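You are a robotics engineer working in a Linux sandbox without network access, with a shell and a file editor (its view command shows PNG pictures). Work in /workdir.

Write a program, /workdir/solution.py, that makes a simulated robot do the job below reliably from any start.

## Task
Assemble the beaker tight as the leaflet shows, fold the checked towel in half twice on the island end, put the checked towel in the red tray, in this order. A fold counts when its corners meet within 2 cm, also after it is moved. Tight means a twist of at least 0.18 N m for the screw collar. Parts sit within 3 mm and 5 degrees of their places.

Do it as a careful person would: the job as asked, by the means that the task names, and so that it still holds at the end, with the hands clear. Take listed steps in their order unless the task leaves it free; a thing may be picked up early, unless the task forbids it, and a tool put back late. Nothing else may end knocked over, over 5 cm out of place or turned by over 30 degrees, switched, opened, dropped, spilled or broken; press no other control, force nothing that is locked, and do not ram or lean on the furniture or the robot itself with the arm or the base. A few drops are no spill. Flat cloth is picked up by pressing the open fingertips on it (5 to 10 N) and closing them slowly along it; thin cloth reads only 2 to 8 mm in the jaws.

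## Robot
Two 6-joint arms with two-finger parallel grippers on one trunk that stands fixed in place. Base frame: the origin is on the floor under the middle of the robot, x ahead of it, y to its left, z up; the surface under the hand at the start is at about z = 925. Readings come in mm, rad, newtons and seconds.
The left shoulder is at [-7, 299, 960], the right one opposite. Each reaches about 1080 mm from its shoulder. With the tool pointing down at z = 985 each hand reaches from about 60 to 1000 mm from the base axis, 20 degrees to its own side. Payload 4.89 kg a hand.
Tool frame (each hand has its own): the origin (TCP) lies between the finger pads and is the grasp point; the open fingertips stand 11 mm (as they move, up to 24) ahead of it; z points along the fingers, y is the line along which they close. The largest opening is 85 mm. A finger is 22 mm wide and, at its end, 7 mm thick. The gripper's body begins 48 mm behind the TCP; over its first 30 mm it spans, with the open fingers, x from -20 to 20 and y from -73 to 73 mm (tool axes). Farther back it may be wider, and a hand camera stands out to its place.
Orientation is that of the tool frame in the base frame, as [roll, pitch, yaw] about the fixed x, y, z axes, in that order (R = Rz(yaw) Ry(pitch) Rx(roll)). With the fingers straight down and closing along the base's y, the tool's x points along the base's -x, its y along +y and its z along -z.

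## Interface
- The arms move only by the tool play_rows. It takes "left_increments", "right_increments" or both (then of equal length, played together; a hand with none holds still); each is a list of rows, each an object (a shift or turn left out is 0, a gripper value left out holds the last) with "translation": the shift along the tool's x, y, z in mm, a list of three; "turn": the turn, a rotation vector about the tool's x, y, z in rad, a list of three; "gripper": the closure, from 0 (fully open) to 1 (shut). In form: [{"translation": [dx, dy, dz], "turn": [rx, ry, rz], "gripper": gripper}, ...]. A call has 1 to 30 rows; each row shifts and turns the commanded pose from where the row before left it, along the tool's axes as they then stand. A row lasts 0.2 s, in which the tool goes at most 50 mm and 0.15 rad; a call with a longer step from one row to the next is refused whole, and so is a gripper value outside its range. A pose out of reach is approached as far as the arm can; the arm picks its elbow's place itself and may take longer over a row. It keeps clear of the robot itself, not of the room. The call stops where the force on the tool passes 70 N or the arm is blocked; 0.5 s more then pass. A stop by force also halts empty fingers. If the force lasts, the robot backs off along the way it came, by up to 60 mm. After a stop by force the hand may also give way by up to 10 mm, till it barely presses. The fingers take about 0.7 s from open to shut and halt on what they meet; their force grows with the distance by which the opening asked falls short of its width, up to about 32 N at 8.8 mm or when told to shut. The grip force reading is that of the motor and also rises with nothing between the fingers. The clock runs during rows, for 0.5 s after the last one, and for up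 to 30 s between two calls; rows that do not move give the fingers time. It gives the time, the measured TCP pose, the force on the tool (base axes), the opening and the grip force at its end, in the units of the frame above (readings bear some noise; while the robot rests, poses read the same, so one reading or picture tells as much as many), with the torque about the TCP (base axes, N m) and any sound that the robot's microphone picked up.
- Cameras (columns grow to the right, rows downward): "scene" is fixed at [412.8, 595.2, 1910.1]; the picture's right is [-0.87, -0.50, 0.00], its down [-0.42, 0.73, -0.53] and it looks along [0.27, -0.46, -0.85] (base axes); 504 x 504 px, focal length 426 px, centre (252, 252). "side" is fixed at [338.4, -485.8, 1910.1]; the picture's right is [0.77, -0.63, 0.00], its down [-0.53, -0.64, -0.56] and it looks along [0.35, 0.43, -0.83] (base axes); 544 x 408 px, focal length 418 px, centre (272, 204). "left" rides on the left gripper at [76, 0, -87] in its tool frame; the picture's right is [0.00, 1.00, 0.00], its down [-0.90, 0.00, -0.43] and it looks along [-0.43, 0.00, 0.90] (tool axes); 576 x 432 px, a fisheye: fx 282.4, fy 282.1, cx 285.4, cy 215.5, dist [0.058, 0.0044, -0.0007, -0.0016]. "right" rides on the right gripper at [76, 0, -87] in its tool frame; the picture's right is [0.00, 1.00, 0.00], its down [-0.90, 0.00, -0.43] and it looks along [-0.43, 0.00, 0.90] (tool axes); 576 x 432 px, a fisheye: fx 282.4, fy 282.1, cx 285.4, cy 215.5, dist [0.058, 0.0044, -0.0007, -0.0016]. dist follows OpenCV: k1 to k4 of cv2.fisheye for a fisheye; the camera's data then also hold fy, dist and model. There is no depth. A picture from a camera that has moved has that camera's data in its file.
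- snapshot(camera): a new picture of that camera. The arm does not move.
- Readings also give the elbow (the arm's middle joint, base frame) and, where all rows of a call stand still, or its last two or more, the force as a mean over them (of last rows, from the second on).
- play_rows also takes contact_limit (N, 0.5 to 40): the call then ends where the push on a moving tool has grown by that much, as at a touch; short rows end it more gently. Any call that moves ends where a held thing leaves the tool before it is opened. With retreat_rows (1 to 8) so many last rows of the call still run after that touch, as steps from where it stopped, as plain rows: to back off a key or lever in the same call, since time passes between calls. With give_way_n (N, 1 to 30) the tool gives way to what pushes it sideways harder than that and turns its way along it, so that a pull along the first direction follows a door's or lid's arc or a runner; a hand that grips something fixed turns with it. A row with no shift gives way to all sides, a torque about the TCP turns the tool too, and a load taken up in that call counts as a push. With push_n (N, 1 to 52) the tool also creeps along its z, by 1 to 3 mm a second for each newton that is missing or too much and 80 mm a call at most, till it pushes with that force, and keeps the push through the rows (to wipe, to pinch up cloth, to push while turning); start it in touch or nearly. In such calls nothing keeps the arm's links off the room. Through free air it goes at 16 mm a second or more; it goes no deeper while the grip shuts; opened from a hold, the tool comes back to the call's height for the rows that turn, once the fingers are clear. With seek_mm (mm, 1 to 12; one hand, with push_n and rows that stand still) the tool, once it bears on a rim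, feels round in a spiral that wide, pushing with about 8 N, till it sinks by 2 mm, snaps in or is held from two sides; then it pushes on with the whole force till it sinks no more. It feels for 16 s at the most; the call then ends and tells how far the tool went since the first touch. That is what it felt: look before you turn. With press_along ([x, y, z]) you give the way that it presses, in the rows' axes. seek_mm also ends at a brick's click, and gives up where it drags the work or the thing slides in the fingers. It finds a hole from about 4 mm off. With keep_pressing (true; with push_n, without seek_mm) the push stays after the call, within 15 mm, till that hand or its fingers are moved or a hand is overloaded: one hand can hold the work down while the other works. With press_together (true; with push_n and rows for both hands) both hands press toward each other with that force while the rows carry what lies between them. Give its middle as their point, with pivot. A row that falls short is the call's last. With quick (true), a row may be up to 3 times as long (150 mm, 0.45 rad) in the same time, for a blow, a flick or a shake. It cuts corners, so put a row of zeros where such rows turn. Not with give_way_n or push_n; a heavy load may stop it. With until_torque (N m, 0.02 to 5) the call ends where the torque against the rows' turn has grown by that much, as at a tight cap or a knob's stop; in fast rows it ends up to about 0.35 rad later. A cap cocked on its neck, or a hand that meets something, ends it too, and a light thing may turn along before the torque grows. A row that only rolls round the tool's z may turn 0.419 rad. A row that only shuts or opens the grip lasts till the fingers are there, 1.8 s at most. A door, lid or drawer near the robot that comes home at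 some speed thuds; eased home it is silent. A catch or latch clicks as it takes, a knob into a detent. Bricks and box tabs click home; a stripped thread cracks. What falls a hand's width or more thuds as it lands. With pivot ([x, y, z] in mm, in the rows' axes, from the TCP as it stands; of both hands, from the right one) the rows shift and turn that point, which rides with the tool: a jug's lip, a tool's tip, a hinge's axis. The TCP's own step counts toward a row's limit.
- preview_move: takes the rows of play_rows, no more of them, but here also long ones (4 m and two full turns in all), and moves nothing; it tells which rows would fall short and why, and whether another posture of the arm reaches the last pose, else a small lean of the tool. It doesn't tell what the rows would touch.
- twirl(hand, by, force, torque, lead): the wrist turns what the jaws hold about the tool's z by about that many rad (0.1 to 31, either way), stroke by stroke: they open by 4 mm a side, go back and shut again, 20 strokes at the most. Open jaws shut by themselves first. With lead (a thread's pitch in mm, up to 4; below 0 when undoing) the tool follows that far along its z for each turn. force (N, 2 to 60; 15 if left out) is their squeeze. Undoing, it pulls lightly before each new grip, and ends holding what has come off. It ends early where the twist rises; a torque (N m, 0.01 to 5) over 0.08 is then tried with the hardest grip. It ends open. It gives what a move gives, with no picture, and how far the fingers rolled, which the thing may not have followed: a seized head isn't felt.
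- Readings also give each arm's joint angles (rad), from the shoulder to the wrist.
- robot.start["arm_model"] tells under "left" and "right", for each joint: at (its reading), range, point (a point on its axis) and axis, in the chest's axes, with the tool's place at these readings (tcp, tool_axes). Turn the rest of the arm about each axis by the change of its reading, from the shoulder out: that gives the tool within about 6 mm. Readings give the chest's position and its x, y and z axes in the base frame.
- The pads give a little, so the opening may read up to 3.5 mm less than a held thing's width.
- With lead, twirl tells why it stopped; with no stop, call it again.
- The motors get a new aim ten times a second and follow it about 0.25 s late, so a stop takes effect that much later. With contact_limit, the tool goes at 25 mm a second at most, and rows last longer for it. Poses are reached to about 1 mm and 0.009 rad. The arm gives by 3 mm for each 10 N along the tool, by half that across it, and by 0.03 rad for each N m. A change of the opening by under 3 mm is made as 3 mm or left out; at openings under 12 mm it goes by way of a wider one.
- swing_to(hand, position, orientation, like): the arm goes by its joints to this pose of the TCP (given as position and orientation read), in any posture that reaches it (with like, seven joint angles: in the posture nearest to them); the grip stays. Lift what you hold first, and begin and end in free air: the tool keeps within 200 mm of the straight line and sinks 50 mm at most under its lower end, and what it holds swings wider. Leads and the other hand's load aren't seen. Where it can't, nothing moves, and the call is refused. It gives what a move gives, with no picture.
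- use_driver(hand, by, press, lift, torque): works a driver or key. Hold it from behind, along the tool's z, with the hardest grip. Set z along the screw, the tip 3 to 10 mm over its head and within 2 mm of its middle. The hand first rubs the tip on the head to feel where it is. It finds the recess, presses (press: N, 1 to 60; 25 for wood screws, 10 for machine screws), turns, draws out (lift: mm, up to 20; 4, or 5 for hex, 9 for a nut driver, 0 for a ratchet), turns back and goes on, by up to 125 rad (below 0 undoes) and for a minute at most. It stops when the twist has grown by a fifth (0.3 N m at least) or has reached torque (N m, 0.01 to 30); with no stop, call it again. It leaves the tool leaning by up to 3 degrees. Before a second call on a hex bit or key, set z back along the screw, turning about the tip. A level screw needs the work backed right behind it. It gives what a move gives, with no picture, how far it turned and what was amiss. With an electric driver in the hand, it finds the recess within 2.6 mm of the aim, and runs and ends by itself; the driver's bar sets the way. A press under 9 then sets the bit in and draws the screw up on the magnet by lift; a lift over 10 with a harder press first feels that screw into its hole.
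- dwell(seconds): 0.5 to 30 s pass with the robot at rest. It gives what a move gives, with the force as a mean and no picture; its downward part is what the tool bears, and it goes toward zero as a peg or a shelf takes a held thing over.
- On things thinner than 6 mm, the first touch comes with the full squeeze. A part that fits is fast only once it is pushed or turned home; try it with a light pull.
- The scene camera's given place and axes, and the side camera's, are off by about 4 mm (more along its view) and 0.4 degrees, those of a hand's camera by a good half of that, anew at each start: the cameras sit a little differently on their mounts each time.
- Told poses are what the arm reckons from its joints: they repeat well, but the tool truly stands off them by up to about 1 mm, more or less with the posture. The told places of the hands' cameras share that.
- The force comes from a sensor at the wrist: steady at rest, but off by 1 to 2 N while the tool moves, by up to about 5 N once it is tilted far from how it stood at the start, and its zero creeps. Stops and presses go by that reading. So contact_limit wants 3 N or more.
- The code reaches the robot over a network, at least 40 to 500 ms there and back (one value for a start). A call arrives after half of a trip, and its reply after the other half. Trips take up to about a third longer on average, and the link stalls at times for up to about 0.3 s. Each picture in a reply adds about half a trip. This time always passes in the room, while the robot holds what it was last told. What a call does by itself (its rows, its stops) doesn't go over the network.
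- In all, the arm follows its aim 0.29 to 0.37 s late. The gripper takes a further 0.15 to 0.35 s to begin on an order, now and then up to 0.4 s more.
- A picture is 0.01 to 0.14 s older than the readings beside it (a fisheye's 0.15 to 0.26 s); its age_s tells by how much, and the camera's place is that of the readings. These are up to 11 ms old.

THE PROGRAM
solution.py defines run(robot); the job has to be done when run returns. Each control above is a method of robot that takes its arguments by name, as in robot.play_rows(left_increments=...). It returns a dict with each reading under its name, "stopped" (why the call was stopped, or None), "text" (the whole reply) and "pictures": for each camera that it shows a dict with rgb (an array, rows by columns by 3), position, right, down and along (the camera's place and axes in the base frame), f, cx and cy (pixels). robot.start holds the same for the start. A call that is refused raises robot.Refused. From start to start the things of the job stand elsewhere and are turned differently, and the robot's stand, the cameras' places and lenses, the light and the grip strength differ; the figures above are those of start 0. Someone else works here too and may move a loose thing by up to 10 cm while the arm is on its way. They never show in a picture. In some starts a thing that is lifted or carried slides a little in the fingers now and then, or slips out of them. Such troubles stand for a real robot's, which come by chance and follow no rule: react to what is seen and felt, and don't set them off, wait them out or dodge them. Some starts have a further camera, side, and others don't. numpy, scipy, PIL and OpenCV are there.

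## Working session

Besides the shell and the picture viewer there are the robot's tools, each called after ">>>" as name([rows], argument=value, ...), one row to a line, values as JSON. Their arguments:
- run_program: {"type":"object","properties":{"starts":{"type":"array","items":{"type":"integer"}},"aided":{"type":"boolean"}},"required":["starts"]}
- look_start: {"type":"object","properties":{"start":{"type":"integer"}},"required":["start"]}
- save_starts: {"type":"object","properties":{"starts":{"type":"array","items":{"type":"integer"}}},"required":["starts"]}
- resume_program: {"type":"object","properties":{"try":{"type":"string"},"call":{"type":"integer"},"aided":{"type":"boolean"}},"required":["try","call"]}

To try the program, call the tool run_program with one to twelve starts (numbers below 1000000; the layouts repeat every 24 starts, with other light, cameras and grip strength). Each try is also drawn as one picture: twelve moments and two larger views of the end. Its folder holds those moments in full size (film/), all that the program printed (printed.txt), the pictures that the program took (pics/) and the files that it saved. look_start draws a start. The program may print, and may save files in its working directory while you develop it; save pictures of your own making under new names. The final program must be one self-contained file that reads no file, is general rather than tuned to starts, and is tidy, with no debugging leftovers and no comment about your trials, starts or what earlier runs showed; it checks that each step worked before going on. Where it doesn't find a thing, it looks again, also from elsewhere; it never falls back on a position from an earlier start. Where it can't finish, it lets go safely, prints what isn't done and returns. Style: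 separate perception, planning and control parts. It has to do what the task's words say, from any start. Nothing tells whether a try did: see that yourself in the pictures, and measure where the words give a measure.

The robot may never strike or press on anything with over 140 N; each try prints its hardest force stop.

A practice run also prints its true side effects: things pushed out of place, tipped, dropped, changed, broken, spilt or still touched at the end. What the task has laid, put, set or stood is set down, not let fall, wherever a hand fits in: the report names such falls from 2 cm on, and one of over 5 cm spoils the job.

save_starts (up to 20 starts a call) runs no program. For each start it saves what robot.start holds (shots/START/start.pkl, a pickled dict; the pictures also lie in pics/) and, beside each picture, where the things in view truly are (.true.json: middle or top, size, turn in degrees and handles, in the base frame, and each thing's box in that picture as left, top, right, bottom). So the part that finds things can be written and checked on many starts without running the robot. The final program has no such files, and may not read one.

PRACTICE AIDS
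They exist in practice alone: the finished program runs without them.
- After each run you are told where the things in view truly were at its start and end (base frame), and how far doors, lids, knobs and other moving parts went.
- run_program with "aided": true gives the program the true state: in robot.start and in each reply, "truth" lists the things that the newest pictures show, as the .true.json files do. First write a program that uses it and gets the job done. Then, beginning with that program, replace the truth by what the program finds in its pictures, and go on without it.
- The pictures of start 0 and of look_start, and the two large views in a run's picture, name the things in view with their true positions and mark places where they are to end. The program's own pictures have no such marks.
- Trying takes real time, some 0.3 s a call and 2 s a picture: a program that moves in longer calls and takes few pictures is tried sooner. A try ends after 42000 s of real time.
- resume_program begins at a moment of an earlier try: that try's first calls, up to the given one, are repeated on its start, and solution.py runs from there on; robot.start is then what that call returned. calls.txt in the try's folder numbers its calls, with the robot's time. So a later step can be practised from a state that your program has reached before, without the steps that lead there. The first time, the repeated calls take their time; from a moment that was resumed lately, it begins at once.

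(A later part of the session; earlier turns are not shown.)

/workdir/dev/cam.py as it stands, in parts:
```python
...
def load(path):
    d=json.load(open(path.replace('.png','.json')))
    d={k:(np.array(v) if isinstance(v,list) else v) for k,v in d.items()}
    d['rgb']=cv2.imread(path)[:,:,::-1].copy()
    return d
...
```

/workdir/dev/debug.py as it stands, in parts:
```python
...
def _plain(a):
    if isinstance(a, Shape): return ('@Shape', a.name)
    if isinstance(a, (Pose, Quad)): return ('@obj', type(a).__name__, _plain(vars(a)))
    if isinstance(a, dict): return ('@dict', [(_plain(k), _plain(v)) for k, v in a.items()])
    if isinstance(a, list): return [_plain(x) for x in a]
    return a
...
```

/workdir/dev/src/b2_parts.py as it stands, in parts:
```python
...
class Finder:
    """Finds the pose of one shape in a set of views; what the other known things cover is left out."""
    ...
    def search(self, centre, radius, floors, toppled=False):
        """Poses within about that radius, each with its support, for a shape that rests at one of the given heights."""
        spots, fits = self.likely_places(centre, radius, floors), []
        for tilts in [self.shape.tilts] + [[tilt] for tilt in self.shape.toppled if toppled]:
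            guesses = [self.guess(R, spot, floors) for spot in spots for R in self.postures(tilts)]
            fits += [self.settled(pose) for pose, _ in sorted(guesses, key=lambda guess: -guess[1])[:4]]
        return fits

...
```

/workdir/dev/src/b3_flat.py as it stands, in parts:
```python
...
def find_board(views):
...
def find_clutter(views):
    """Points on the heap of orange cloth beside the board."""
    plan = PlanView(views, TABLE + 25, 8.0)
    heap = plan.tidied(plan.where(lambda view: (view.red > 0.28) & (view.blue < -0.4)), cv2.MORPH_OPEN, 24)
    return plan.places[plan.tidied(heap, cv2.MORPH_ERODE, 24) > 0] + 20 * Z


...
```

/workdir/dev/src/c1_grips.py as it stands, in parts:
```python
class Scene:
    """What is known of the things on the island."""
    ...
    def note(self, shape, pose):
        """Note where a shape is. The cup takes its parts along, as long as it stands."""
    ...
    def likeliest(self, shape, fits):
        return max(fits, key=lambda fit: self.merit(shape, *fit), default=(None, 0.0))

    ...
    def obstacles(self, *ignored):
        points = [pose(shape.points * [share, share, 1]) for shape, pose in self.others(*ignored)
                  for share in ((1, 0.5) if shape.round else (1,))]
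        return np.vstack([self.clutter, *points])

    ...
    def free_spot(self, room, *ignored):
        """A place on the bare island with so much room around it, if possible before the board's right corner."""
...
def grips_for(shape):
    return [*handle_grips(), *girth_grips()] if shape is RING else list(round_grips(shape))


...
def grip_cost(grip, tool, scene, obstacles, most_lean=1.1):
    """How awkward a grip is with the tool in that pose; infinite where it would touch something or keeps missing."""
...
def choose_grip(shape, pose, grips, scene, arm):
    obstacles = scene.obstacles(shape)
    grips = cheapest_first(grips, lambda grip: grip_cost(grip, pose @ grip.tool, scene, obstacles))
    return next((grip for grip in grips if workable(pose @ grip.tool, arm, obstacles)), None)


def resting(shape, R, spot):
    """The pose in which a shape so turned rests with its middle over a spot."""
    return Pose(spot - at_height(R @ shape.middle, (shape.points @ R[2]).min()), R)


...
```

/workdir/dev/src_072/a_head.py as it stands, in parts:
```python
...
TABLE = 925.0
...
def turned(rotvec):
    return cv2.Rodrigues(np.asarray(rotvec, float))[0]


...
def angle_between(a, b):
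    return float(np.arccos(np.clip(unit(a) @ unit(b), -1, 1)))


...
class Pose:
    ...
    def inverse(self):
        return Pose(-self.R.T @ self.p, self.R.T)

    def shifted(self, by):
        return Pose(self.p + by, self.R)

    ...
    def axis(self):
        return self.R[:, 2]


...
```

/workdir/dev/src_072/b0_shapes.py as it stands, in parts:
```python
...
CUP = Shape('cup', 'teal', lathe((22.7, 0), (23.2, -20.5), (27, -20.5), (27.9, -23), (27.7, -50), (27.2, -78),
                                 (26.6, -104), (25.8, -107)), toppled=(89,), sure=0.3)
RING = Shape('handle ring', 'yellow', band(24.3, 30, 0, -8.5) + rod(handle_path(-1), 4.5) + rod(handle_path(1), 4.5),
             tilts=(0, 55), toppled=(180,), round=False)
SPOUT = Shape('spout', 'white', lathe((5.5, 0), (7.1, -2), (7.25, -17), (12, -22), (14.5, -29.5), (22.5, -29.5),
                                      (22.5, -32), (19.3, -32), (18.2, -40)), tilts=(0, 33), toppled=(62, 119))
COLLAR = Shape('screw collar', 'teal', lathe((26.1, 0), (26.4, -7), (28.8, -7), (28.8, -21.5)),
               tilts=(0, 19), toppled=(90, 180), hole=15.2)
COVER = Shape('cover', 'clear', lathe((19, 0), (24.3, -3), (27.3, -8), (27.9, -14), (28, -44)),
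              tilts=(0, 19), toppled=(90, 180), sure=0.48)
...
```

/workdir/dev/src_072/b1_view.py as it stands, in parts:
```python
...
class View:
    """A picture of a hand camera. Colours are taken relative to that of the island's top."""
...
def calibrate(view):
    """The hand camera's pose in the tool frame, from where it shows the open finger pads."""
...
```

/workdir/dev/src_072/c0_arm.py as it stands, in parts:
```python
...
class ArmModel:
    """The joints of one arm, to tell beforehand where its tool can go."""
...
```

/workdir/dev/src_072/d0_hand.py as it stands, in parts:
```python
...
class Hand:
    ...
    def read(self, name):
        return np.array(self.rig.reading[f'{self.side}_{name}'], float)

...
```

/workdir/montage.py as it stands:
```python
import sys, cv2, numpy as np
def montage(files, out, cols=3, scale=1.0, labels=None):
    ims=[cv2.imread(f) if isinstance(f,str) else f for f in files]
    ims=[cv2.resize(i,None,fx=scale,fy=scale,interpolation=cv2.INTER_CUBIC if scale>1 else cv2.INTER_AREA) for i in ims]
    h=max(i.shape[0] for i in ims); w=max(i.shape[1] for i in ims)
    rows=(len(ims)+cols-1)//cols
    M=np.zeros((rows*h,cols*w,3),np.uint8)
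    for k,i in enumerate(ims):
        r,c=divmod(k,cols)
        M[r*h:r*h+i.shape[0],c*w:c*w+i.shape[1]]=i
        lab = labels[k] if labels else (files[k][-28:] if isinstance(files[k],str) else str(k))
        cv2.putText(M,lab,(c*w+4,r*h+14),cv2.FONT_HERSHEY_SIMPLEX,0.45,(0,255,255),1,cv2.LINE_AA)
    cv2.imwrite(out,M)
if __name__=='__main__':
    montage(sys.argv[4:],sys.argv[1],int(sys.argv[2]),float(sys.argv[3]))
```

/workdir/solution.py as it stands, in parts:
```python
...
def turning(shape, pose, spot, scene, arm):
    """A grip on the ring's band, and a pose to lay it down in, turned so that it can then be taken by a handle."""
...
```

View /workdir/v/a.png

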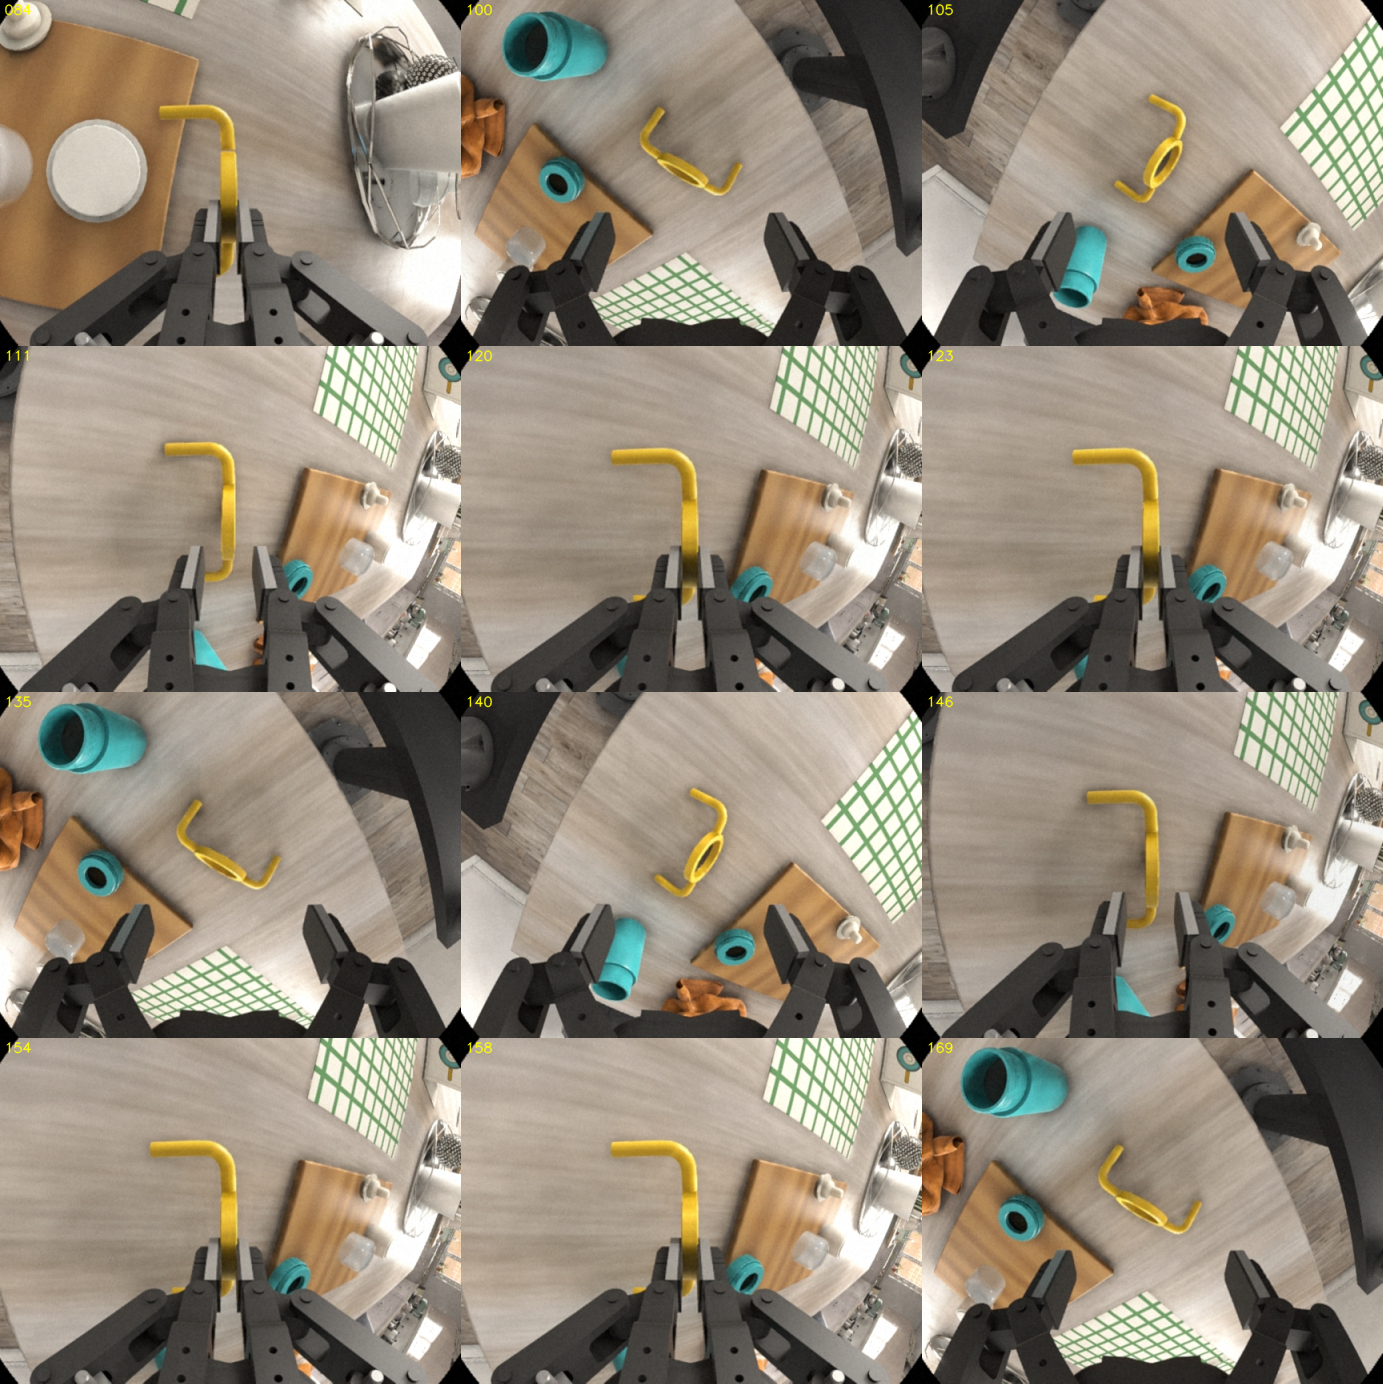

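View /workdir/v/b.png

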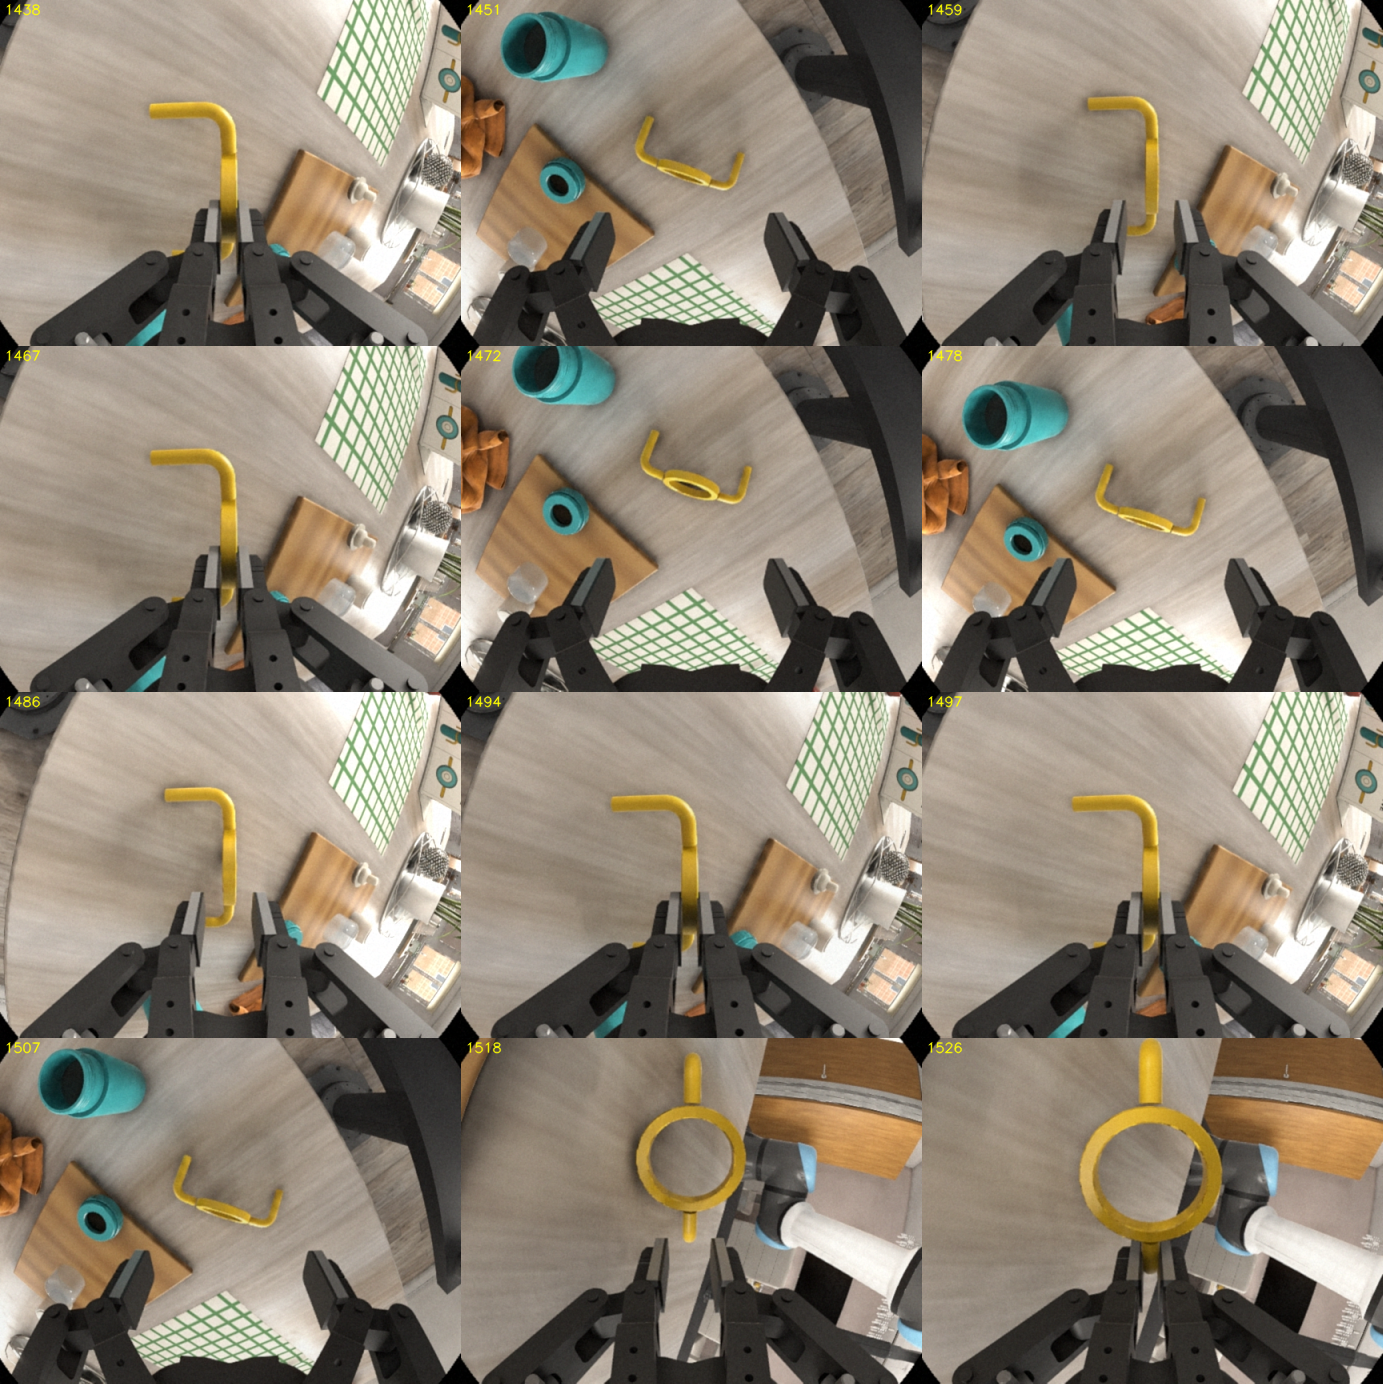

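```bash
cd /workdir
cp solution.py dev/final_073.py; cp -r dev/src dev/src_073; cat dev/lib.py dev/pics.py dev/ed.py; cat dev/src/c0_arm.py; cat dev/src/e_job.py; cat runs/073_start16/pics/100_right.json
```

```text
import pickle,time,sys,glob
sys.path[:0]=['/workdir']
from montage import montage
for f in sorted(glob.glob('/workdir/dev/src/[abc]*.py')): exec(compile(open(f).read(),f,'exec'))
np.set_printoptions(precision=2,suppress=True,linewidth=170)
I=Pose(np.zeros(3))
STARTS=(0,1,2,3,4,5,6,7,8,9,10,12)
def data(s): return pickle.load(open(f'/workdir/runs/017_start{s}/data.pkl','rb'))
def bgr(v,k=1): 
    im=np.clip(v.rgb[:,:,::-1]-4,0,255).astype(np.uint8)
    return cv2.resize(im,None,fx=k,fy=k,interpolation=cv2.INTER_CUBIC) if k!=1 else im
def overlay(v,shape,pose,half=55,k=3,col=(0,0,255)):
    im=bgr(v,k); e=outline(v,shape,pose)
    for u in e.uv: cv2.circle(im,tuple(np.int32((u+.5)*k)),1,col,-1)
    c=np.int32(v.project(pose(shape.middle))*k); h=half*k
    im=cv2.copyMakeBorder(im,h,h,h,h,0); c=np.clip(c,0,[576*k,432*k])
    return im[c[1]:c[1]+2*h,c[0]:c[0]+2*h]
def views_of(D,side='right'):
    d=[d for d in D if d['side']==side and d['tag']=='start'][0]
    v=View(d['pic'],Pose(d['p'],d['R']),d['width']); mount,_=calibrate(v)
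    d=[d for d in D if d['side']==side and d['tag'] in('over','towel')][0]
    cast=v.cast
    return [(d['tag'],View(d['pic'],Pose(d['p'],d['R']),d['width'],mount,cast)) for d in D if d['side']==side]
NAMES={'cup':'beaker cup','handle ring':'handle ring','spout':'spout','screw collar':'screw collar','cover':'spout cover'}
import json
from PIL import Image
sys.path[:0]=['/workdir/dev']
from pics import looks
def run_views(run):
    for n,(v,f) in looks(run).items():
        if v['mount'] is None: continue
        pic=json.load(open(f[:-4]+'.json')); 
        def make(v=v,f=f,pic=pic):
            pic['rgb']=np.array(Image.open(f).convert('RGB'))
            return View(pic,Pose(*v['tool']),v['opening'],Pose(*v['mount']),v['cast'])
        yield n,v,make
EDGES=[275,325,275,375,325,325,275,375,375,275,325,325,275,325]
_src=open('/workdir/dev/debug.py').read()
exec(_src[_src.index('_SHAPES ='):_src.index('def CHECK')])
def scene_at(run,n):
    checks=pickle.load(open(f'/workdir/runs/{run}/check.pkl','rb')); st=_back(checks[max(k for k in checks if k<=n)])
    sc=Scene(); vars(sc).update(st['scene']); return sc, ArmModel(st['start'],'right'), st
"""pics.py run out cols scale n1 n2 ... : montage of the looks taken at these call numbers"""
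import sys, glob, pickle
sys.path[:0]=['/workdir']
from montage import montage
def looks(run):
    V=pickle.load(open(f'/workdir/runs/{run}/views.pkl','rb')); F=sorted(glob.glob(f'/workdir/runs/{run}/pics/*_left.png')+glob.glob(f'/workdir/runs/{run}/pics/*_right.png'), key=lambda f:int(f.split('/')[-1].split('_')[0]))
    F=F[len(F)-len(V):]
    return {v['n']:(v,f) for v,f in zip(V,F)}
if __name__=='__main__':
    L=looks(sys.argv[1]); ns=[int(a) for a in sys.argv[5:]]
    if not ns: print([(n,v['side'][0]) for n,(v,f) in L.items()]); sys.exit()
    montage([L[n][1] for n in ns],sys.argv[2],int(sys.argv[3]),float(sys.argv[4]),[str(n) for n in ns])
import os; os.chdir('/workdir')
def sub(name, old, new, count=1):
    path = name if '/' in name else [f'dev/src/{f}' for f in sorted(os.listdir('dev/src')) if f.startswith(name)][0]
    s = open(path).read()
    assert old in s, (path, old)
    open(path, 'w').write(s.replace(old, new, count))
def between(name, first, after, new):
    """replace from the text first up to (not including) the text after (None: the end)"""
    path = name if '/' in name else [f'dev/src/{f}' for f in sorted(os.listdir('dev/src')) if f.startswith(name)][0]
    s = open(path).read()
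    a = s.index(first); b = len(s) if after is None else s.index(after, a + 1)
    open(path, 'w').write(s[:a] + new + s[b:])


# ======================================================================================================
# Planning
# ======================================================================================================

class ArmModel:
    """The joints of one arm, to tell beforehand where its tool can go."""

    def __init__(self, start, side):
        model = start['arm_model'][side]
        self.used = norm(np.array(model['axis'])) > 0.5
        chest = Pose(np.array(start['chest position'], float), np.array(start['chest axes'], float).T)
        self.axes = unit(np.array(model['axis'])[self.used] @ chest.R.T)
        self.points = chest(np.array(model['point'])[self.used])
        self.rest = np.array(model['at'])[self.used]
        self.low, self.high = np.array(model['range'])[self.used].T
        self.tool = Pose(chest(model['tcp']), Rotation.from_euler('xyz', start[side + '_orientation']).as_matrix())

    def forward(self, joints):
        """The tool's pose, and each joint's point and axis."""
        frame, points, axes = Pose(np.zeros(3)), [], []
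        for point, axis, angle in zip(self.points, self.axes, joints - self.rest):
            points.append(frame(point))
            axes.append(frame.R @ axis)
            R = turned(axis * angle)
            frame = frame @ Pose(point - R @ point, R)
        return frame @ self.tool, np.array(points), np.array(axes)

    def solve(self, pose, spare=0.2):
        """Joint angles for a pose in the arm's usual posture, or None where they'd come near a limit."""
        joints = self.rest.copy()
        for _ in range(40):
            tool, points, axes = self.forward(joints)
            joints[-1] += axes[-1] @ tool.axis * np.arctan2(tool.R[:, 1] @ pose.R[:, 0] - tool.R[:, 0] @ pose.R[:, 1],
                                                            tool.R[:, 0] @ pose.R[:, 0] + tool.R[:, 1] @ pose.R[:, 1])
            joints[-1] = (joints[-1] + np.pi) % (2 * np.pi) - np.pi
            tool, points, axes = self.forward(joints)
            error = np.r_[pose.p - tool.p, 300 * rotvec(pose.R @ tool.R.T)]
            if norm(error) < 0.3:
                inside = np.all(joints > self.low + spare) and np.all(joints < self.high - spare)
                return joints if inside else None
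            slopes = np.vstack([np.cross(axes, tool.p - points).T, 300 * axes.T])
            step = np.linalg.solve(slopes.T @ slopes + 25 * np.eye(6), slopes.T @ error)
            joints[:-1] = np.clip(joints + step / max(1, 2.5 * np.abs(step).max()), self.low, self.high)[:-1]
            joints[-1] += step[-1]
        return None

    def reaches(self, *poses, obstacles=np.zeros((0, 3))):
        """Whether the arm can take these poses with its wrist clear of the island and of the given points."""
        for pose in poses:
            joints = self.solve(pose)
            if joints is None:
                return False
            wrist = np.vstack([self.forward(joints)[1][3:], pose(WRIST.mean(axis=0))])
            if wrist[:, 2].min() < BOARD_TOP + 65 or norm(wrist[:, None] - obstacles).min(initial=99) < 80:
                return False
        return True


# ======================================================================================================
# The job
# ======================================================================================================

def attempt(step, otherwise):
    """Do a step; where it fails, print what is left undone. Tells whether it worked."""
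    try:
        step()
    except Exception as trouble:
        print(f'Not done: {otherwise} ({trouble}).')
        return False
    return True


def run(robot):
    rig, scene = Rig(robot), Scene()
    assembler, folder = Assembler(rig.right, scene), Folder(rig, scene)
    if not attempt(rig.calibrate, 'the beaker and the towel are untouched'):
        return
    if not attempt(assembler.assemble, 'the beaker is not assembled'):
        attempt(assembler.abandon, 'a part of the beaker is not put down')
    if not attempt(folder.finish, 'the towel is not folded twice and in the tray'):
        attempt(folder.put_back, 'the towel is not put down')
    attempt(folder.stand_clear, 'the hands are not parked')
{"position": [460.4, -332.2, 1179.6], "right": [-0.7861, 0.6181, 0.0036], "down": [0.5604, 0.7102, 0.4262], "along": [0.2609, 0.337, -0.9046], "f": 282.4, "cx": 285.4, "cy": 215.5, "fy": 282.1, "dist": [0.058, 0.0044, -0.0007, -0.0016], "model": "fisheye", "age_s": 0.172}
```

```bash
cd /workdir && cat dev/src/a_head.py dev/src/b0_shapes.py dev/src/b2_parts.py; sed -n 1,80p dev/src/b1_view.py
```

```text
"""Assemble the beaker, fold the checked towel in half twice and lay it in the red tray.

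Lengths are in mm, angles in rad and forces in N; places are in the base frame unless said otherwise.
The parts of the file: shapes, perception, planning, control, and the job itself.
"""
from contextlib import suppress
from dataclasses import dataclass, field
from itertools import product

import cv2
import numpy as np
from scipy import ndimage
from scipy.spatial.transform import Rotation

X, Y, Z = np.eye(3)
TABLE = 925.0


class Trouble(Exception):
    """A step that did not work."""


def unit(v):
    v = np.asarray(v, float)
    return v / (np.linalg.norm(v, axis=-1, keepdims=True) + 1e-12)


def norm(v):
    return np.linalg.norm(v, axis=-1)


def turned(rotvec):
    return cv2.Rodrigues(np.asarray(rotvec, float))[0]


def rotvec(R):
    return Rotation.from_matrix(R).as_rotvec()


def angle_between(a, b):
    return float(np.arccos(np.clip(unit(a) @ unit(b), -1, 1)))


def turn_onto(a, b):
    """The smallest rotation that takes the direction a to the direction b."""
    axis = np.cross(a, b)
    return turned(unit(axis if norm(axis) > 1e-9 else np.cross(a, [0.6, 0.8, 0])) * angle_between(a, b))


def heading(angle):
    return np.array([np.cos(angle), np.sin(angle), 0.0])


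def at_height(point, z):
    return np.array([point[0], point[1], z], float)


@dataclass
class Pose:
    p: np.ndarray
    R: np.ndarray = field(default_factory=lambda: np.eye(3))

    def __call__(self, points):
        return np.asarray(points, float) @ self.R.T + self.p

    def __matmul__(self, other):
        return Pose(self(other.p), self.R @ other.R)

    def inverse(self):
        return Pose(-self.R.T @ self.p, self.R.T)

    def shifted(self, by):
        return Pose(self.p + by, self.R)

    def toward(self, other, share):
        return Pose(self.p + share * (other.p - self.p), self.R @ turned(share * rotvec(self.R.T @ other.R)))

    @property
    def axis(self):
        return self.R[:, 2]


def pointing_down(yaw=0.0, pitch=0.0):
    """Tool axes with the camera behind the fingers as seen along yaw, and the fingers pitched forward."""
    return turned(yaw * Z) @ turned(-pitch * Y) @ np.diag([-1.0, 1.0, -1.0])


# ======================================================================================================
# Shapes: the gripper and the things of the job, each as a list of convex pieces
# ======================================================================================================

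WIDEST = 85.2
PAD_HALF_WIDTH = 11.0
PAD_THICKNESS = 7.0


def tip_ahead(opening):
    """How far the fingertips stand ahead of the TCP."""
    return float(np.interp(opening, [15, 36, 58, 72, 85], [24, 23, 20, 16.5, 10.5]))


def box(xs, ys, zs):
    return np.array([[x, y, z] for x in xs for y in ys for z in zs], float)


def gripper_pieces(opening):
    """The fingers, their links and the palm, in the tool frame."""
    gap, tip = opening / 2, tip_ahead(opening)
    pieces = [box([-30, 30], [-42, 42], [-60, -78])]
    for side in (-1, 1):
        root = box([-14, 14], side * np.array([gap - 1, gap + 16]), [tip - 39])
        pieces += [box([-PAD_HALF_WIDTH, PAD_HALF_WIDTH], side * np.array([gap, gap + PAD_THICKNESS]), [tip - 38, tip]),
                   box([-8, 8], side * np.array([gap, gap + 13]), [tip - 38, tip - 7]),
                   np.vstack([root, box([-20, 20], side * np.array([0.8 * gap, 0.4 * gap + 50]), [-46]),
                              box([-20, 20], side * np.array([10, 73]), [-68])])]
    return pieces


def hand_points(*openings):
    """Points that span the gripper at these openings, with its wrist and its camera."""
    return np.vstack([box([-42, 100], [-42, 42], [-160, -62]), *(np.vstack(gripper_pieces(one)) for one in openings)])


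def circle(radius, z, count=32):
    turn = np.linspace(0, 2 * np.pi, count, endpoint=False)
    return np.c_[radius * np.cos(turn), radius * np.sin(turn), np.full(count, z)]


WRIST = circle(145, -242)


def lathe(*profile):
    return [np.vstack([circle(*a), circle(*b)]) for a, b in zip(profile, profile[1:]) if a[1] != b[1]]


def rod(path, radius):
    """A round rod along a path that lies in the x-z plane."""
    path, section = np.array(path, float), circle(radius, 0, 12)
    across = np.cross(unit(np.gradient(path, axis=0)), Y)
    rims = [point + section[:, :1] * side + section[:, 1:2] * Y for point, side in zip(path, across)]
    return [np.vstack(pair) for pair in zip(rims, rims[1:])]


def band(inner, outer, top, bottom):
    corners = np.stack([circle(r, z) for r in (inner, outer) for z in (top, bottom)], axis=1)
    return [np.vstack([corners[k - 1], corners[k]]) for k in range(len(corners))]


def handle_path(side):
    bend = [(43 + 14 * np.sin(a), -18.5 + 14 * np.cos(a)) for a in np.linspace(0, np.pi / 2, 4)]
    return [(side * r, 0, z) for r, z in [(29, -4.5), (39, -4.5), *bend, (56.7, -25), (56.4, -49)]]


@dataclass(eq=False)
class Shape:
    """A rigid thing. Its origin is the middle of its top, its z axis points up when it stands.

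    tilts are those at which it stands or leans, toppled those at which it may lie after a fall (degrees).
    sure is the share of its outline that pictures have to confirm.
    """
    name: str
    tint: str
    pieces: list
    tilts: tuple = (0,)
    toppled: tuple = ()
    round: bool = True
    hole: float = 0.0
    sure: float = 0.42

    def __post_init__(self):
        self.points = np.unique(np.vstack(self.pieces).round(3), axis=0)
        self.height = -self.points[:, 2].min()
        self.middle = np.array([0, 0, -self.height / 2])


CUP = Shape('cup', 'teal', lathe((22.7, 0), (23.2, -20.5), (27, -20.5), (27.9, -23), (27.7, -50), (27.2, -78),
                                 (26.6, -104), (25.8, -107)), toppled=(89,), sure=0.3)
RING = Shape('handle ring', 'yellow', band(24.3, 30, 0, -8.5) + rod(handle_path(-1), 4.5) + rod(handle_path(1), 4.5),
             tilts=(0, 55), toppled=(180,), round=False)
SPOUT = Shape('spout', 'white', lathe((5.5, 0), (7.1, -2), (7.25, -17), (12, -22), (14.5, -29.5), (22.5, -29.5),
                                      (22.5, -32), (19.3, -32), (18.2, -40)), tilts=(0, 33), toppled=(62, 119))
COLLAR = Shape('screw collar', 'teal', lathe((26.1, 0), (26.4, -7), (28.8, -7), (28.8, -21.5)),
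               tilts=(0, 19), toppled=(90, 180), hole=15.2)
COVER = Shape('cover', 'clear', lathe((19, 0), (24.3, -3), (27.3, -8), (27.9, -14), (28, -44)),
              tilts=(0, 19), toppled=(90, 180), sure=0.48)
POST = Shape('post', 'white', lathe((24, 0), (26, -2), (25.8, -53)))

# The heights of the parts' tops over that of the cup: as they are put on, and of the collar once it is tight.
SEATS = {RING: -12.0, SPOUT: 32.0, COLLAR: 13.5, COVER: 47.0}
MOUTHS = {RING: (24.0, 8.5, 20.5), SPOUT: (-18.2, 40, 8), COLLAR: (23.5, 21.5, 9), COVER: (26.5, 44, 7)}
TIGHT_COLLAR = 9.0
RING_ON_POST = 13.0
COLLAR_STEP_WIDTH, COLLAR_STEP_HEIGHT = 52.5, 7.0


def edges_in(view, shape, pose, spacing=3.0):
    edge = outline(view, shape, pose, spacing)
    if not shape.hole:
        return edge
    rim = hole_rim(view, shape, pose)
    return Outline(*(np.vstack(pair) for pair in zip(vars(edge).values(), vars(rim).values())))


def grid(centre, radius, step):
    run = np.arange(-(radius // step), radius // step + 1) * step
    return box(run, run, [0]) + centre


def peaks(scores, places, count, apart):
    """The indices of the best places, no two of them close together."""
    scores, best = scores.copy(), []
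    while len(best) < count and scores.max() > 0:
        best.append(scores.argmax())
        scores[norm(places - places[best[-1]]) < apart] = 0
    return best


class Finder:
    """Finds the pose of one shape in a set of views; what the other known things cover is left out."""

    def __init__(self, shape, views, others=()):
        self.shape, self.sights = shape, []
        for view in views:
            hidden = [*others, *(load for load in view.carried if load[0] is not shape)]
            self.sights.append((view, view.tint(shape.tint), view.sees(hidden)))

    def edges(self, pose):
        return [(*sight, edges_in(sight[0], self.shape, pose)) for sight in self.sights]

    def scan(self, R, places):
        """For each place of the shape's origin: how much more like the shape it looks just inside than outside."""
        middle = places.mean(axis=0)
        total, seen_share = np.zeros(len(places)), np.zeros(len(places))
        for view, tint, seen in self.sights:
            ahead = (middle - view.camera.p) @ view.camera.R
            if ahead[2] < 0.3 * norm(ahead):
                continue
            scale = view.focal[0] / norm(ahead)
            edge = outline(view, self.shape, Pose(middle, R), (5 if self.shape.round else 8) * scale)
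            uv = view.project(np.float32(edge.points) + np.float32(places - middle)[:, None])
            gap = np.float32(2.5 * scale * edge.outward)
            visible = sample(seen, uv)
            total += np.mean(visible * np.tanh(sample(tint, uv - gap) - sample(tint, uv + gap)), axis=1)
            seen_share += visible.mean(axis=1)
        return total / (seen_share + 0.2 * len(self.sights))

    def refine(self, pose, shift=6.0, turn=0.25, reaches=(4, 3, 2, 1.5, 1, 1)):
        spread = np.r_[np.broadcast_to(shift, 3), np.broadcast_to(turn, 3)]
        return align(self.edges, pose, spread, reaches, self.shape.middle)

    def settled(self, pose):
        """Refine a pose; a round thing that stands nearly level, either way up, is taken to stand level."""
        pose, support = self.refine(pose)
        if self.shape.round and abs(pose.axis[2]) > np.cos(0.13):
            level = Pose(pose(self.shape.middle), turn_onto(Z, np.sign(pose.axis[2]) * Z)) @ Pose(-self.shape.middle)
            return self.refine(level, 3.0, 1e-4, (2, 1, 1))
        return pose, support

    def postures(self, tilts):
        for tilt in np.radians(tilts):
            level = abs(np.sin(tilt)) < 0.01
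            if self.shape.round:
                turns = np.linspace(0, 2 * np.pi, 1 if level else 8 if tilt < 1 else 24, endpoint=False)
            else:
                turns = np.arange(0, np.pi if level else 2 * np.pi, np.pi / 14)
            yield from (turned(turn * Z) @ turned(tilt * X) for turn in turns)

    def likely_places(self, centre, radius, floors):
        """A few places on the island where the shape's middle may be."""
        if self.shape.tint in ('teal', 'yellow'):
            places = np.vstack([grid(at_height(centre, z), radius + 40, 5) for z in floors[0] + np.arange(10, 90, 15)])
            looks = [(sample(cv2.GaussianBlur(tint * seen, (0, 0), 2), uv), sample(seen, uv))
                     for view, tint, seen in self.sights for uv in [view.project(places)]]
            hits, visible = np.moveaxis(np.array(looks), 1, 0)
            agreed = np.where(visible > 0.5, hits, 2).min(axis=0) * (visible.sum(axis=0) > min(1.5, len(hits) - 0.5))
            side = int(np.sqrt(len(places) / 6))
            scores = ndimage.gaussian_filter(agreed.reshape(6, side, side).max(axis=0), 2 if self.shape.round else 5)
            places = places[:side * side]
            return places[peaks(scores.ravel() - 0.25 * scores.max() - 0.01, places, 3, 45)]
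        tiles = grid(at_height(centre, self.shape.height), radius + 55, 114)
        places = [grid(tile + floor * Z, 56, 3.5) for tile in tiles for floor in floors]
        scores, places = np.concatenate([self.scan(np.eye(3), tile) for tile in places]), np.vstack(places)
        return places[peaks(scores, places, 5, 25)]

    def guess(self, R, spot, floors):
        """The best pose near a spot for the shape so turned, with its score."""
        lift = -(self.shape.points @ R[2]).min() * Z - at_height(R @ self.shape.middle, 0)
        around = (12, 3) if self.shape.round and R[2, 2] > 0.7 else (28, 4)
        places = np.vstack([grid(at_height(spot, floor) + lift, *around) for floor in floors])
        scores = self.scan(R, places)
        return Pose(places[scores.argmax()], R), scores.max()

    def search(self, centre, radius, floors, toppled=False):
        """Poses within about that radius, each with its support, for a shape that rests at one of the given heights."""
        spots, fits = self.likely_places(centre, radius, floors), []
        for tilts in [self.shape.tilts] + [[tilt] for tilt in self.shape.toppled if toppled]:
            guesses = [self.guess(R, spot, floors) for spot in spots for R in self.postures(tilts)]
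            fits += [self.settled(pose) for pose, _ in sorted(guesses, key=lambda guess: -guess[1])[:4]]
        return fits

    def follow(self, pose, rises=(0,)):
        """Such poses for a shape that should still be about where it was, or higher by one of the rises."""
        layers = [grid(pose.p + rise * Z, 8, 2) for rise in rises]
        return [self.settled(Pose(places[self.scan(pose.R, places).argmax()], pose.R)) for places in layers]

    def askew(self, seat):
        """Such poses for a shape that hangs slantwise over its seat."""
        pivot, turns = seat(self.shape.middle) - 33 * Z, np.linspace(0, 2 * np.pi, 8, endpoint=False)
        slants = [Pose(pivot, turned(0.6 * heading(turn))) @ Pose(-pivot) @ seat for turn in turns]
        return [fit for slant in slants for fit in self.follow(slant, (0, 8))]

    def support(self, pose):
        """The share of the shape's outline that the views confirm within a few mm of a pose."""
        found, support = self.refine(pose, [2.5, 2.5, 0.5], 1e-4, (4, 3, 2, 1))
        return support if norm(found.p - pose.p) < 5 else 0.0

    def refine_held(self, pose, tool):
        """The pose of a thing between the pads: it can only have slid down and swung in their plane."""
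        across = tool.R[:, 1]
        down = unit(across[2] * across - Z)
        offset = Pose(pose(self.shape.middle), np.c_[np.cross(across, down), across, down]).inverse() @ pose
        spread = [0.1, 0.3, 4, 1e-4, 0.02, 1e-4] if self.shape.round else [2, 1, 2, 0.05, 0.05, 0.05]

        def fit(slide, swing):
            guess = tool @ Pose(np.zeros(3), turned(swing * Y)) @ tool.inverse() @ pose.shifted(slide * down)
            centre, support = align(lambda at: self.edges(at @ offset), guess @ offset.inverse(), spread,
                                    (4, 3, 2, 1.5, 1, 1))
            return centre @ offset, support

        slid = [fit(slide, 0) for slide in (0, 4, 8, 12)]
        # The inner wall of a clear thing looks just like the outer one a little farther off.
        enough = max(support for _, support in slid) * (0.72 if self.shape.tint == 'clear' else 1)
        plain = next(found for found in slid if found[1] >= enough)
        if plain[1] > 0.55:
            return plain
        swung = max((fit(slide, swing) for slide in (0, 5, 10) for swing in (-0.08, 0.08, -0.18, 0.18, -0.3, 0.3)),
                    key=lambda found: found[1])
        return swung if swung[1] > plain[1] + 0.15 else plain


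# ======================================================================================================
# Perception
# ======================================================================================================


def ramp(values, low, high):
    return np.clip((values - low) / (high - low), 0, 1)


def sample(image, uv):
    """The image's values at pixel places of any array shape."""
    flat = np.asarray(uv, np.float32).reshape(-1, 2)
    padded = np.vstack([flat, np.zeros((-len(flat) % 512, 2), np.float32)]).reshape(-1, 512, 2)
    values = cv2.remap(image, padded, None, cv2.INTER_LINEAR, borderMode=cv2.BORDER_REPLICATE)
    return values.reshape((-1,) + image.shape[2:])[:len(flat)].reshape(uv.shape[:-1] + image.shape[2:])


class View:
    """A picture of a hand camera. Colours are taken relative to that of the island's top."""

    def __init__(self, picture, tool, opening, mount=None, cast=None):
        u, _, vt = np.linalg.svd(np.array([picture['right'], picture['down'], picture['along']], float).T)
        self.tool, self.carried = tool, []
        self.camera = Pose(np.array(picture['position'], float), u @ vt) if mount is None else tool @ mount
        self.focal = np.array([picture['f'], picture['fy']])
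        self.centre = np.array([picture['cx'], picture['cy']])
        self.bend = np.r_[np.array(picture['dist'])[::-1], 1]
        self.rgb = cv2.GaussianBlur(np.asarray(picture['rgb'], np.float32), (0, 0), 0.7) + 4
        self.size = self.rgb.shape[:2]
        rows, columns = np.indices(self.size)
        margin = np.minimum.reduce([rows, columns, self.size[0] - 1 - rows, self.size[1] - 1 - columns]) < 4
        fingers = cv2.dilate(self.mask([self.tool(piece) for piece in gripper_pieces(opening)]), np.ones((7, 7)))
        self.free = (fingers == 0) & ~margin & (np.hypot(columns - self.centre[0], rows - self.centre[1]) < 300)
        self.cast = self.top_colour() if cast is None else cast
        logs = np.log(self.rgb / self.cast)
        self.red, self.blue = logs[..., 0] - logs[..., 1], logs[..., 2] - logs[..., 1]
        plain = self.free & (np.hypot(self.red, self.blue) < 0.05) & (np.abs(logs[..., 1]) < 0.5)
        self.light = logs[..., 1] - (np.median(logs[..., 1][plain]) if plain.sum() > 2000 else 0)
        r, g, b = np.moveaxis(self.rgb / self.cast, 2, 0)
        self.colour = np.dstack([0.5 * g, 1.5 * (r - g), 1.5 * (b - g)]).astype(np.float32)
        self._tints = {}

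    def top_colour(self):
        """The commonest dull colour near the middle of the picture."""
        middle = np.s_[20:240, 120:-120]
        pixels = self.rgb[middle][self.free[middle]]
        chroma = np.log(pixels[:, [0, 2]] / pixels[:, [1]])
        dull = (norm(chroma - [0.05, -0.05]) < 0.2) & (pixels.max(axis=1) < 250) & (pixels[:, 1] > 70)
        near = norm(chroma - np.median(chroma[dull], axis=0)) < 0.05
        return np.median(pixels[dull & near], axis=0)

    def project(self, points):
        local = (points - self.camera.p) @ self.camera.R
        off = np.hypot(local[..., 0], local[..., 1]) + 1e-9
        angle = np.minimum(np.arctan2(off, local[..., 2]), 1.5)
        return self.centre + self.focal * local[..., :2] * (angle * np.polyval(self.bend, angle ** 2) / off)[..., None]

    def mask(self, pieces):
        image = np.zeros(self.size, np.uint8)
        for piece in pieces:
            cv2.fillConvexPoly(image, cv2.convexHull(np.int32(np.round(16 * self.project(piece)))), 1, shift=4)
        return image

    def tint(self, name):
        """A map that rises by 1 or more from the background to a thing of that colour."""
        if name not in self._tints:
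            self._tints[name] = np.float32(TINTS[name](self.red, self.blue, self.light))
        return self._tints[name]

    def sees(self, hidden=()):
        """1 where the picture shows the room; 0 at the fingers and at the given (shape, pose) pairs."""
        covered = self.mask([pose(piece) for shape, pose in hidden for piece in shape.pieces])
        return np.float32(self.free & (cv2.dilate(covered, np.ones((5, 5))) == 0))


TINTS = {
    'teal': lambda red, blue, light: 2 * ramp(blue - red, 0.2, 0.8) * ramp(blue, -0.15, -0.05),
    'yellow': lambda red, blue, light: 2 * ramp(-blue - 1.5 * np.abs(red - 0.05), 0.2, 0.7),
    'white': lambda red, blue, light: -np.hypot(np.hypot(red, blue) / 0.08, np.minimum(light - 0.35, 0) / 0.12),
```

>>> save_starts(starts=[14,15,16,17,18,19,20,21,22,23])

```text
shots/14: start.pkl, pics/000_scene.true.json, pics/000_right.true.json, pics/000_left.true.json, pics/000_side.true.json
shots/15: start.pkl, pics/000_scene.true.json, pics/000_right.true.json, pics/000_left.true.json, pics/000_side.true.json
shots/16: start.pkl, pics/000_scene.true.json, pics/000_right.true.json, pics/000_left.true.json, pics/000_side.true.json
shots/17: start.pkl, pics/000_scene.true.json, pics/000_right.true.json, pics/000_left.true.json, pics/000_side.true.json
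shots/18: start.pkl, pics/000_scene.true.json, pics/000_right.true.json, pics/000_left.true.json, pics/000_side.true.json
shots/19: start.pkl, pics/000_scene.true.json, pics/000_right.true.json, pics/000_left.true.json, pics/000_side.true.json
shots/20: start.pkl, pics/000_scene.true.json, pics/000_right.true.json, pics/000_left.true.json, pics/000_side.true.json
shots/21: start.pkl, pics/000_scene.true.json, pics/000_right.true.json, pics/000_left.true.json, pics/000_side.true.json
shots/22: start.pkl, pics/000_scene.true.json, pics/000_right.true.json, pics/000_left.true.json, pics/000_side.true.json
shots/23: start.pkl, pics/000_scene.true.json, pics/000_right.true.json, pics/000_left.true.json, pics/000_side.true.json
```

```bash
cd /workdir && cat > dev/t46.py <<'E'
exec(open('/workdir/dev/lib.py').read())
run='073_start16'
st=pickle.load(open('/workdir/shots/16/start.pkl','rb')); arm=ArmModel(st,'right')
p0=st['pictures']['right']; tool0=Pose(np.array(st['right_position']),Rotation.from_euler('xyz',st['right_orientation']).as_matrix())
v0=View(p0,tool0,85.2); nominal=tool0.inverse()@v0.camera
def view(n,mount=None,cast=None):
    f=f'/workdir/runs/{run}/pics/{n:03d}_right'; pic=json.load(open(f+'.json')); pic['rgb']=np.array(Image.open(f+'.png').convert('RGB'))
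    u,_,vt=np.linalg.svd(np.array([pic['right'],pic['down'],pic['along']],float).T)
    return View(pic,Pose(np.array(pic['position']),u@vt)@nominal.inverse(),85.2,mount,cast)
v=view(10); mount,s=calibrate(v); cast=v.cast; print(s)
vs=[view(n,mount,cast) for n in (14,18,22)]
sc=Scene(); sc.board=find_board(vs); sc.clutter=find_clutter(vs); print(sc.board.corners)
sc.note(CUP,Pose(np.array([531.,-430,1032])))
sc.note(COLLAR,Pose(np.array([660.,-339,958.5]))); sc.note(SPOUT,Pose(np.array([792.,-205,977]))); sc.note(COVER,Pose(np.array([812.,-310,981])))
spot=sc.free_spot(130); print('spot',spot)
poses=[]
for a,b in ((100,105),(135,140),(169,173),(1507,1512)):
    pose,s=sc.likeliest(RING,Finder(RING,[view(a,mount,cast),view(b,mount,cast)]).search(spot,110,[TABLE]))
    poses.append(pose)
    print(a,pose(RING.middle),'tilt',np.degrees(angle_between(pose.axis,Z)),'axis bearing',np.degrees(np.arctan2(*pose.axis[1::-1])),'low',pose(RING.points)[:,2].min(),s, bool(choose_grip(RING,pose,grips_for(RING),sc,arm)))
pickle.dump(_plain(dict(scene=vars(sc),poses=poses)) if '_plain' in globals() else None,open('/workdir/dev/t46.pkl','wb'))
pose=poses[0]
for dz in (1,0,-1,-2,-3):
    row=[]
    for t in np.linspace(-np.pi,np.pi,16,endpoint=False):
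        new=resting(RING,turned(t*Z)@pose.R,spot).shifted(dz*Z)
        g=choose_grip(RING,new,grips_for(RING),sc,arm)
        row.append('  -  ' if not g else f'{grip_cost(g,new@g.tool,sc,sc.obstacles(RING)):5.1f}')
    print(dz,' '.join(row))
E
time python dev/t46.py
```

```text
0.9075587817358672
[[ 638.73 -417.99  937.  ]
 [ 948.9  -401.88  937.  ]
 [ 937.69 -185.94  937.  ]
 [ 627.51 -202.05  937.  ]]
spot [ 513.73 -262.99  925.  ]
100 [ 511.71 -261.92  940.35] tilt 58.3262305559333 axis bearing 15.889078332090769 low 923.2318837569497 0.6438460463906341 False
135 [ 513.56 -263.59  940.39] tilt 58.161180256621265 axis bearing 15.847673660959428 low 923.3602966958252 0.5758068063409261 False
169 [ 513.45 -263.7   940.46] tilt 58.15427405442148 axis bearing 15.758162847930095 low 923.4345336246881 0.6213305856473671 False
1507 [ 514.44 -263.29  940.21] tilt 58.292119902953246 axis bearing 30.440809664613937 low 923.1158296845458 0.6356874215565218 False
1   2.1   1.8   2.0   2.4   2.0   1.9   1.8   1.9   1.7   1.8   1.5   1.5   1.5   1.5   1.6   1.6
0   -     -     2.0   -     -     2.0   1.8   1.9   1.7   1.8   1.5   1.5   1.5   1.5   1.6   1.6
-1   -     -     -     -     -     -     -     -     -     -     -     -     -     -     -     -  
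-2   -     -     -     -     -     -     -     -     -     -     -     -     -     -     -     -  
-3   -     -     -     -     -     -     -     -     -     -     -     -     -     -     -     -  
real	0m8.983s
user	0m9.015s
sys	0m0.116s
```

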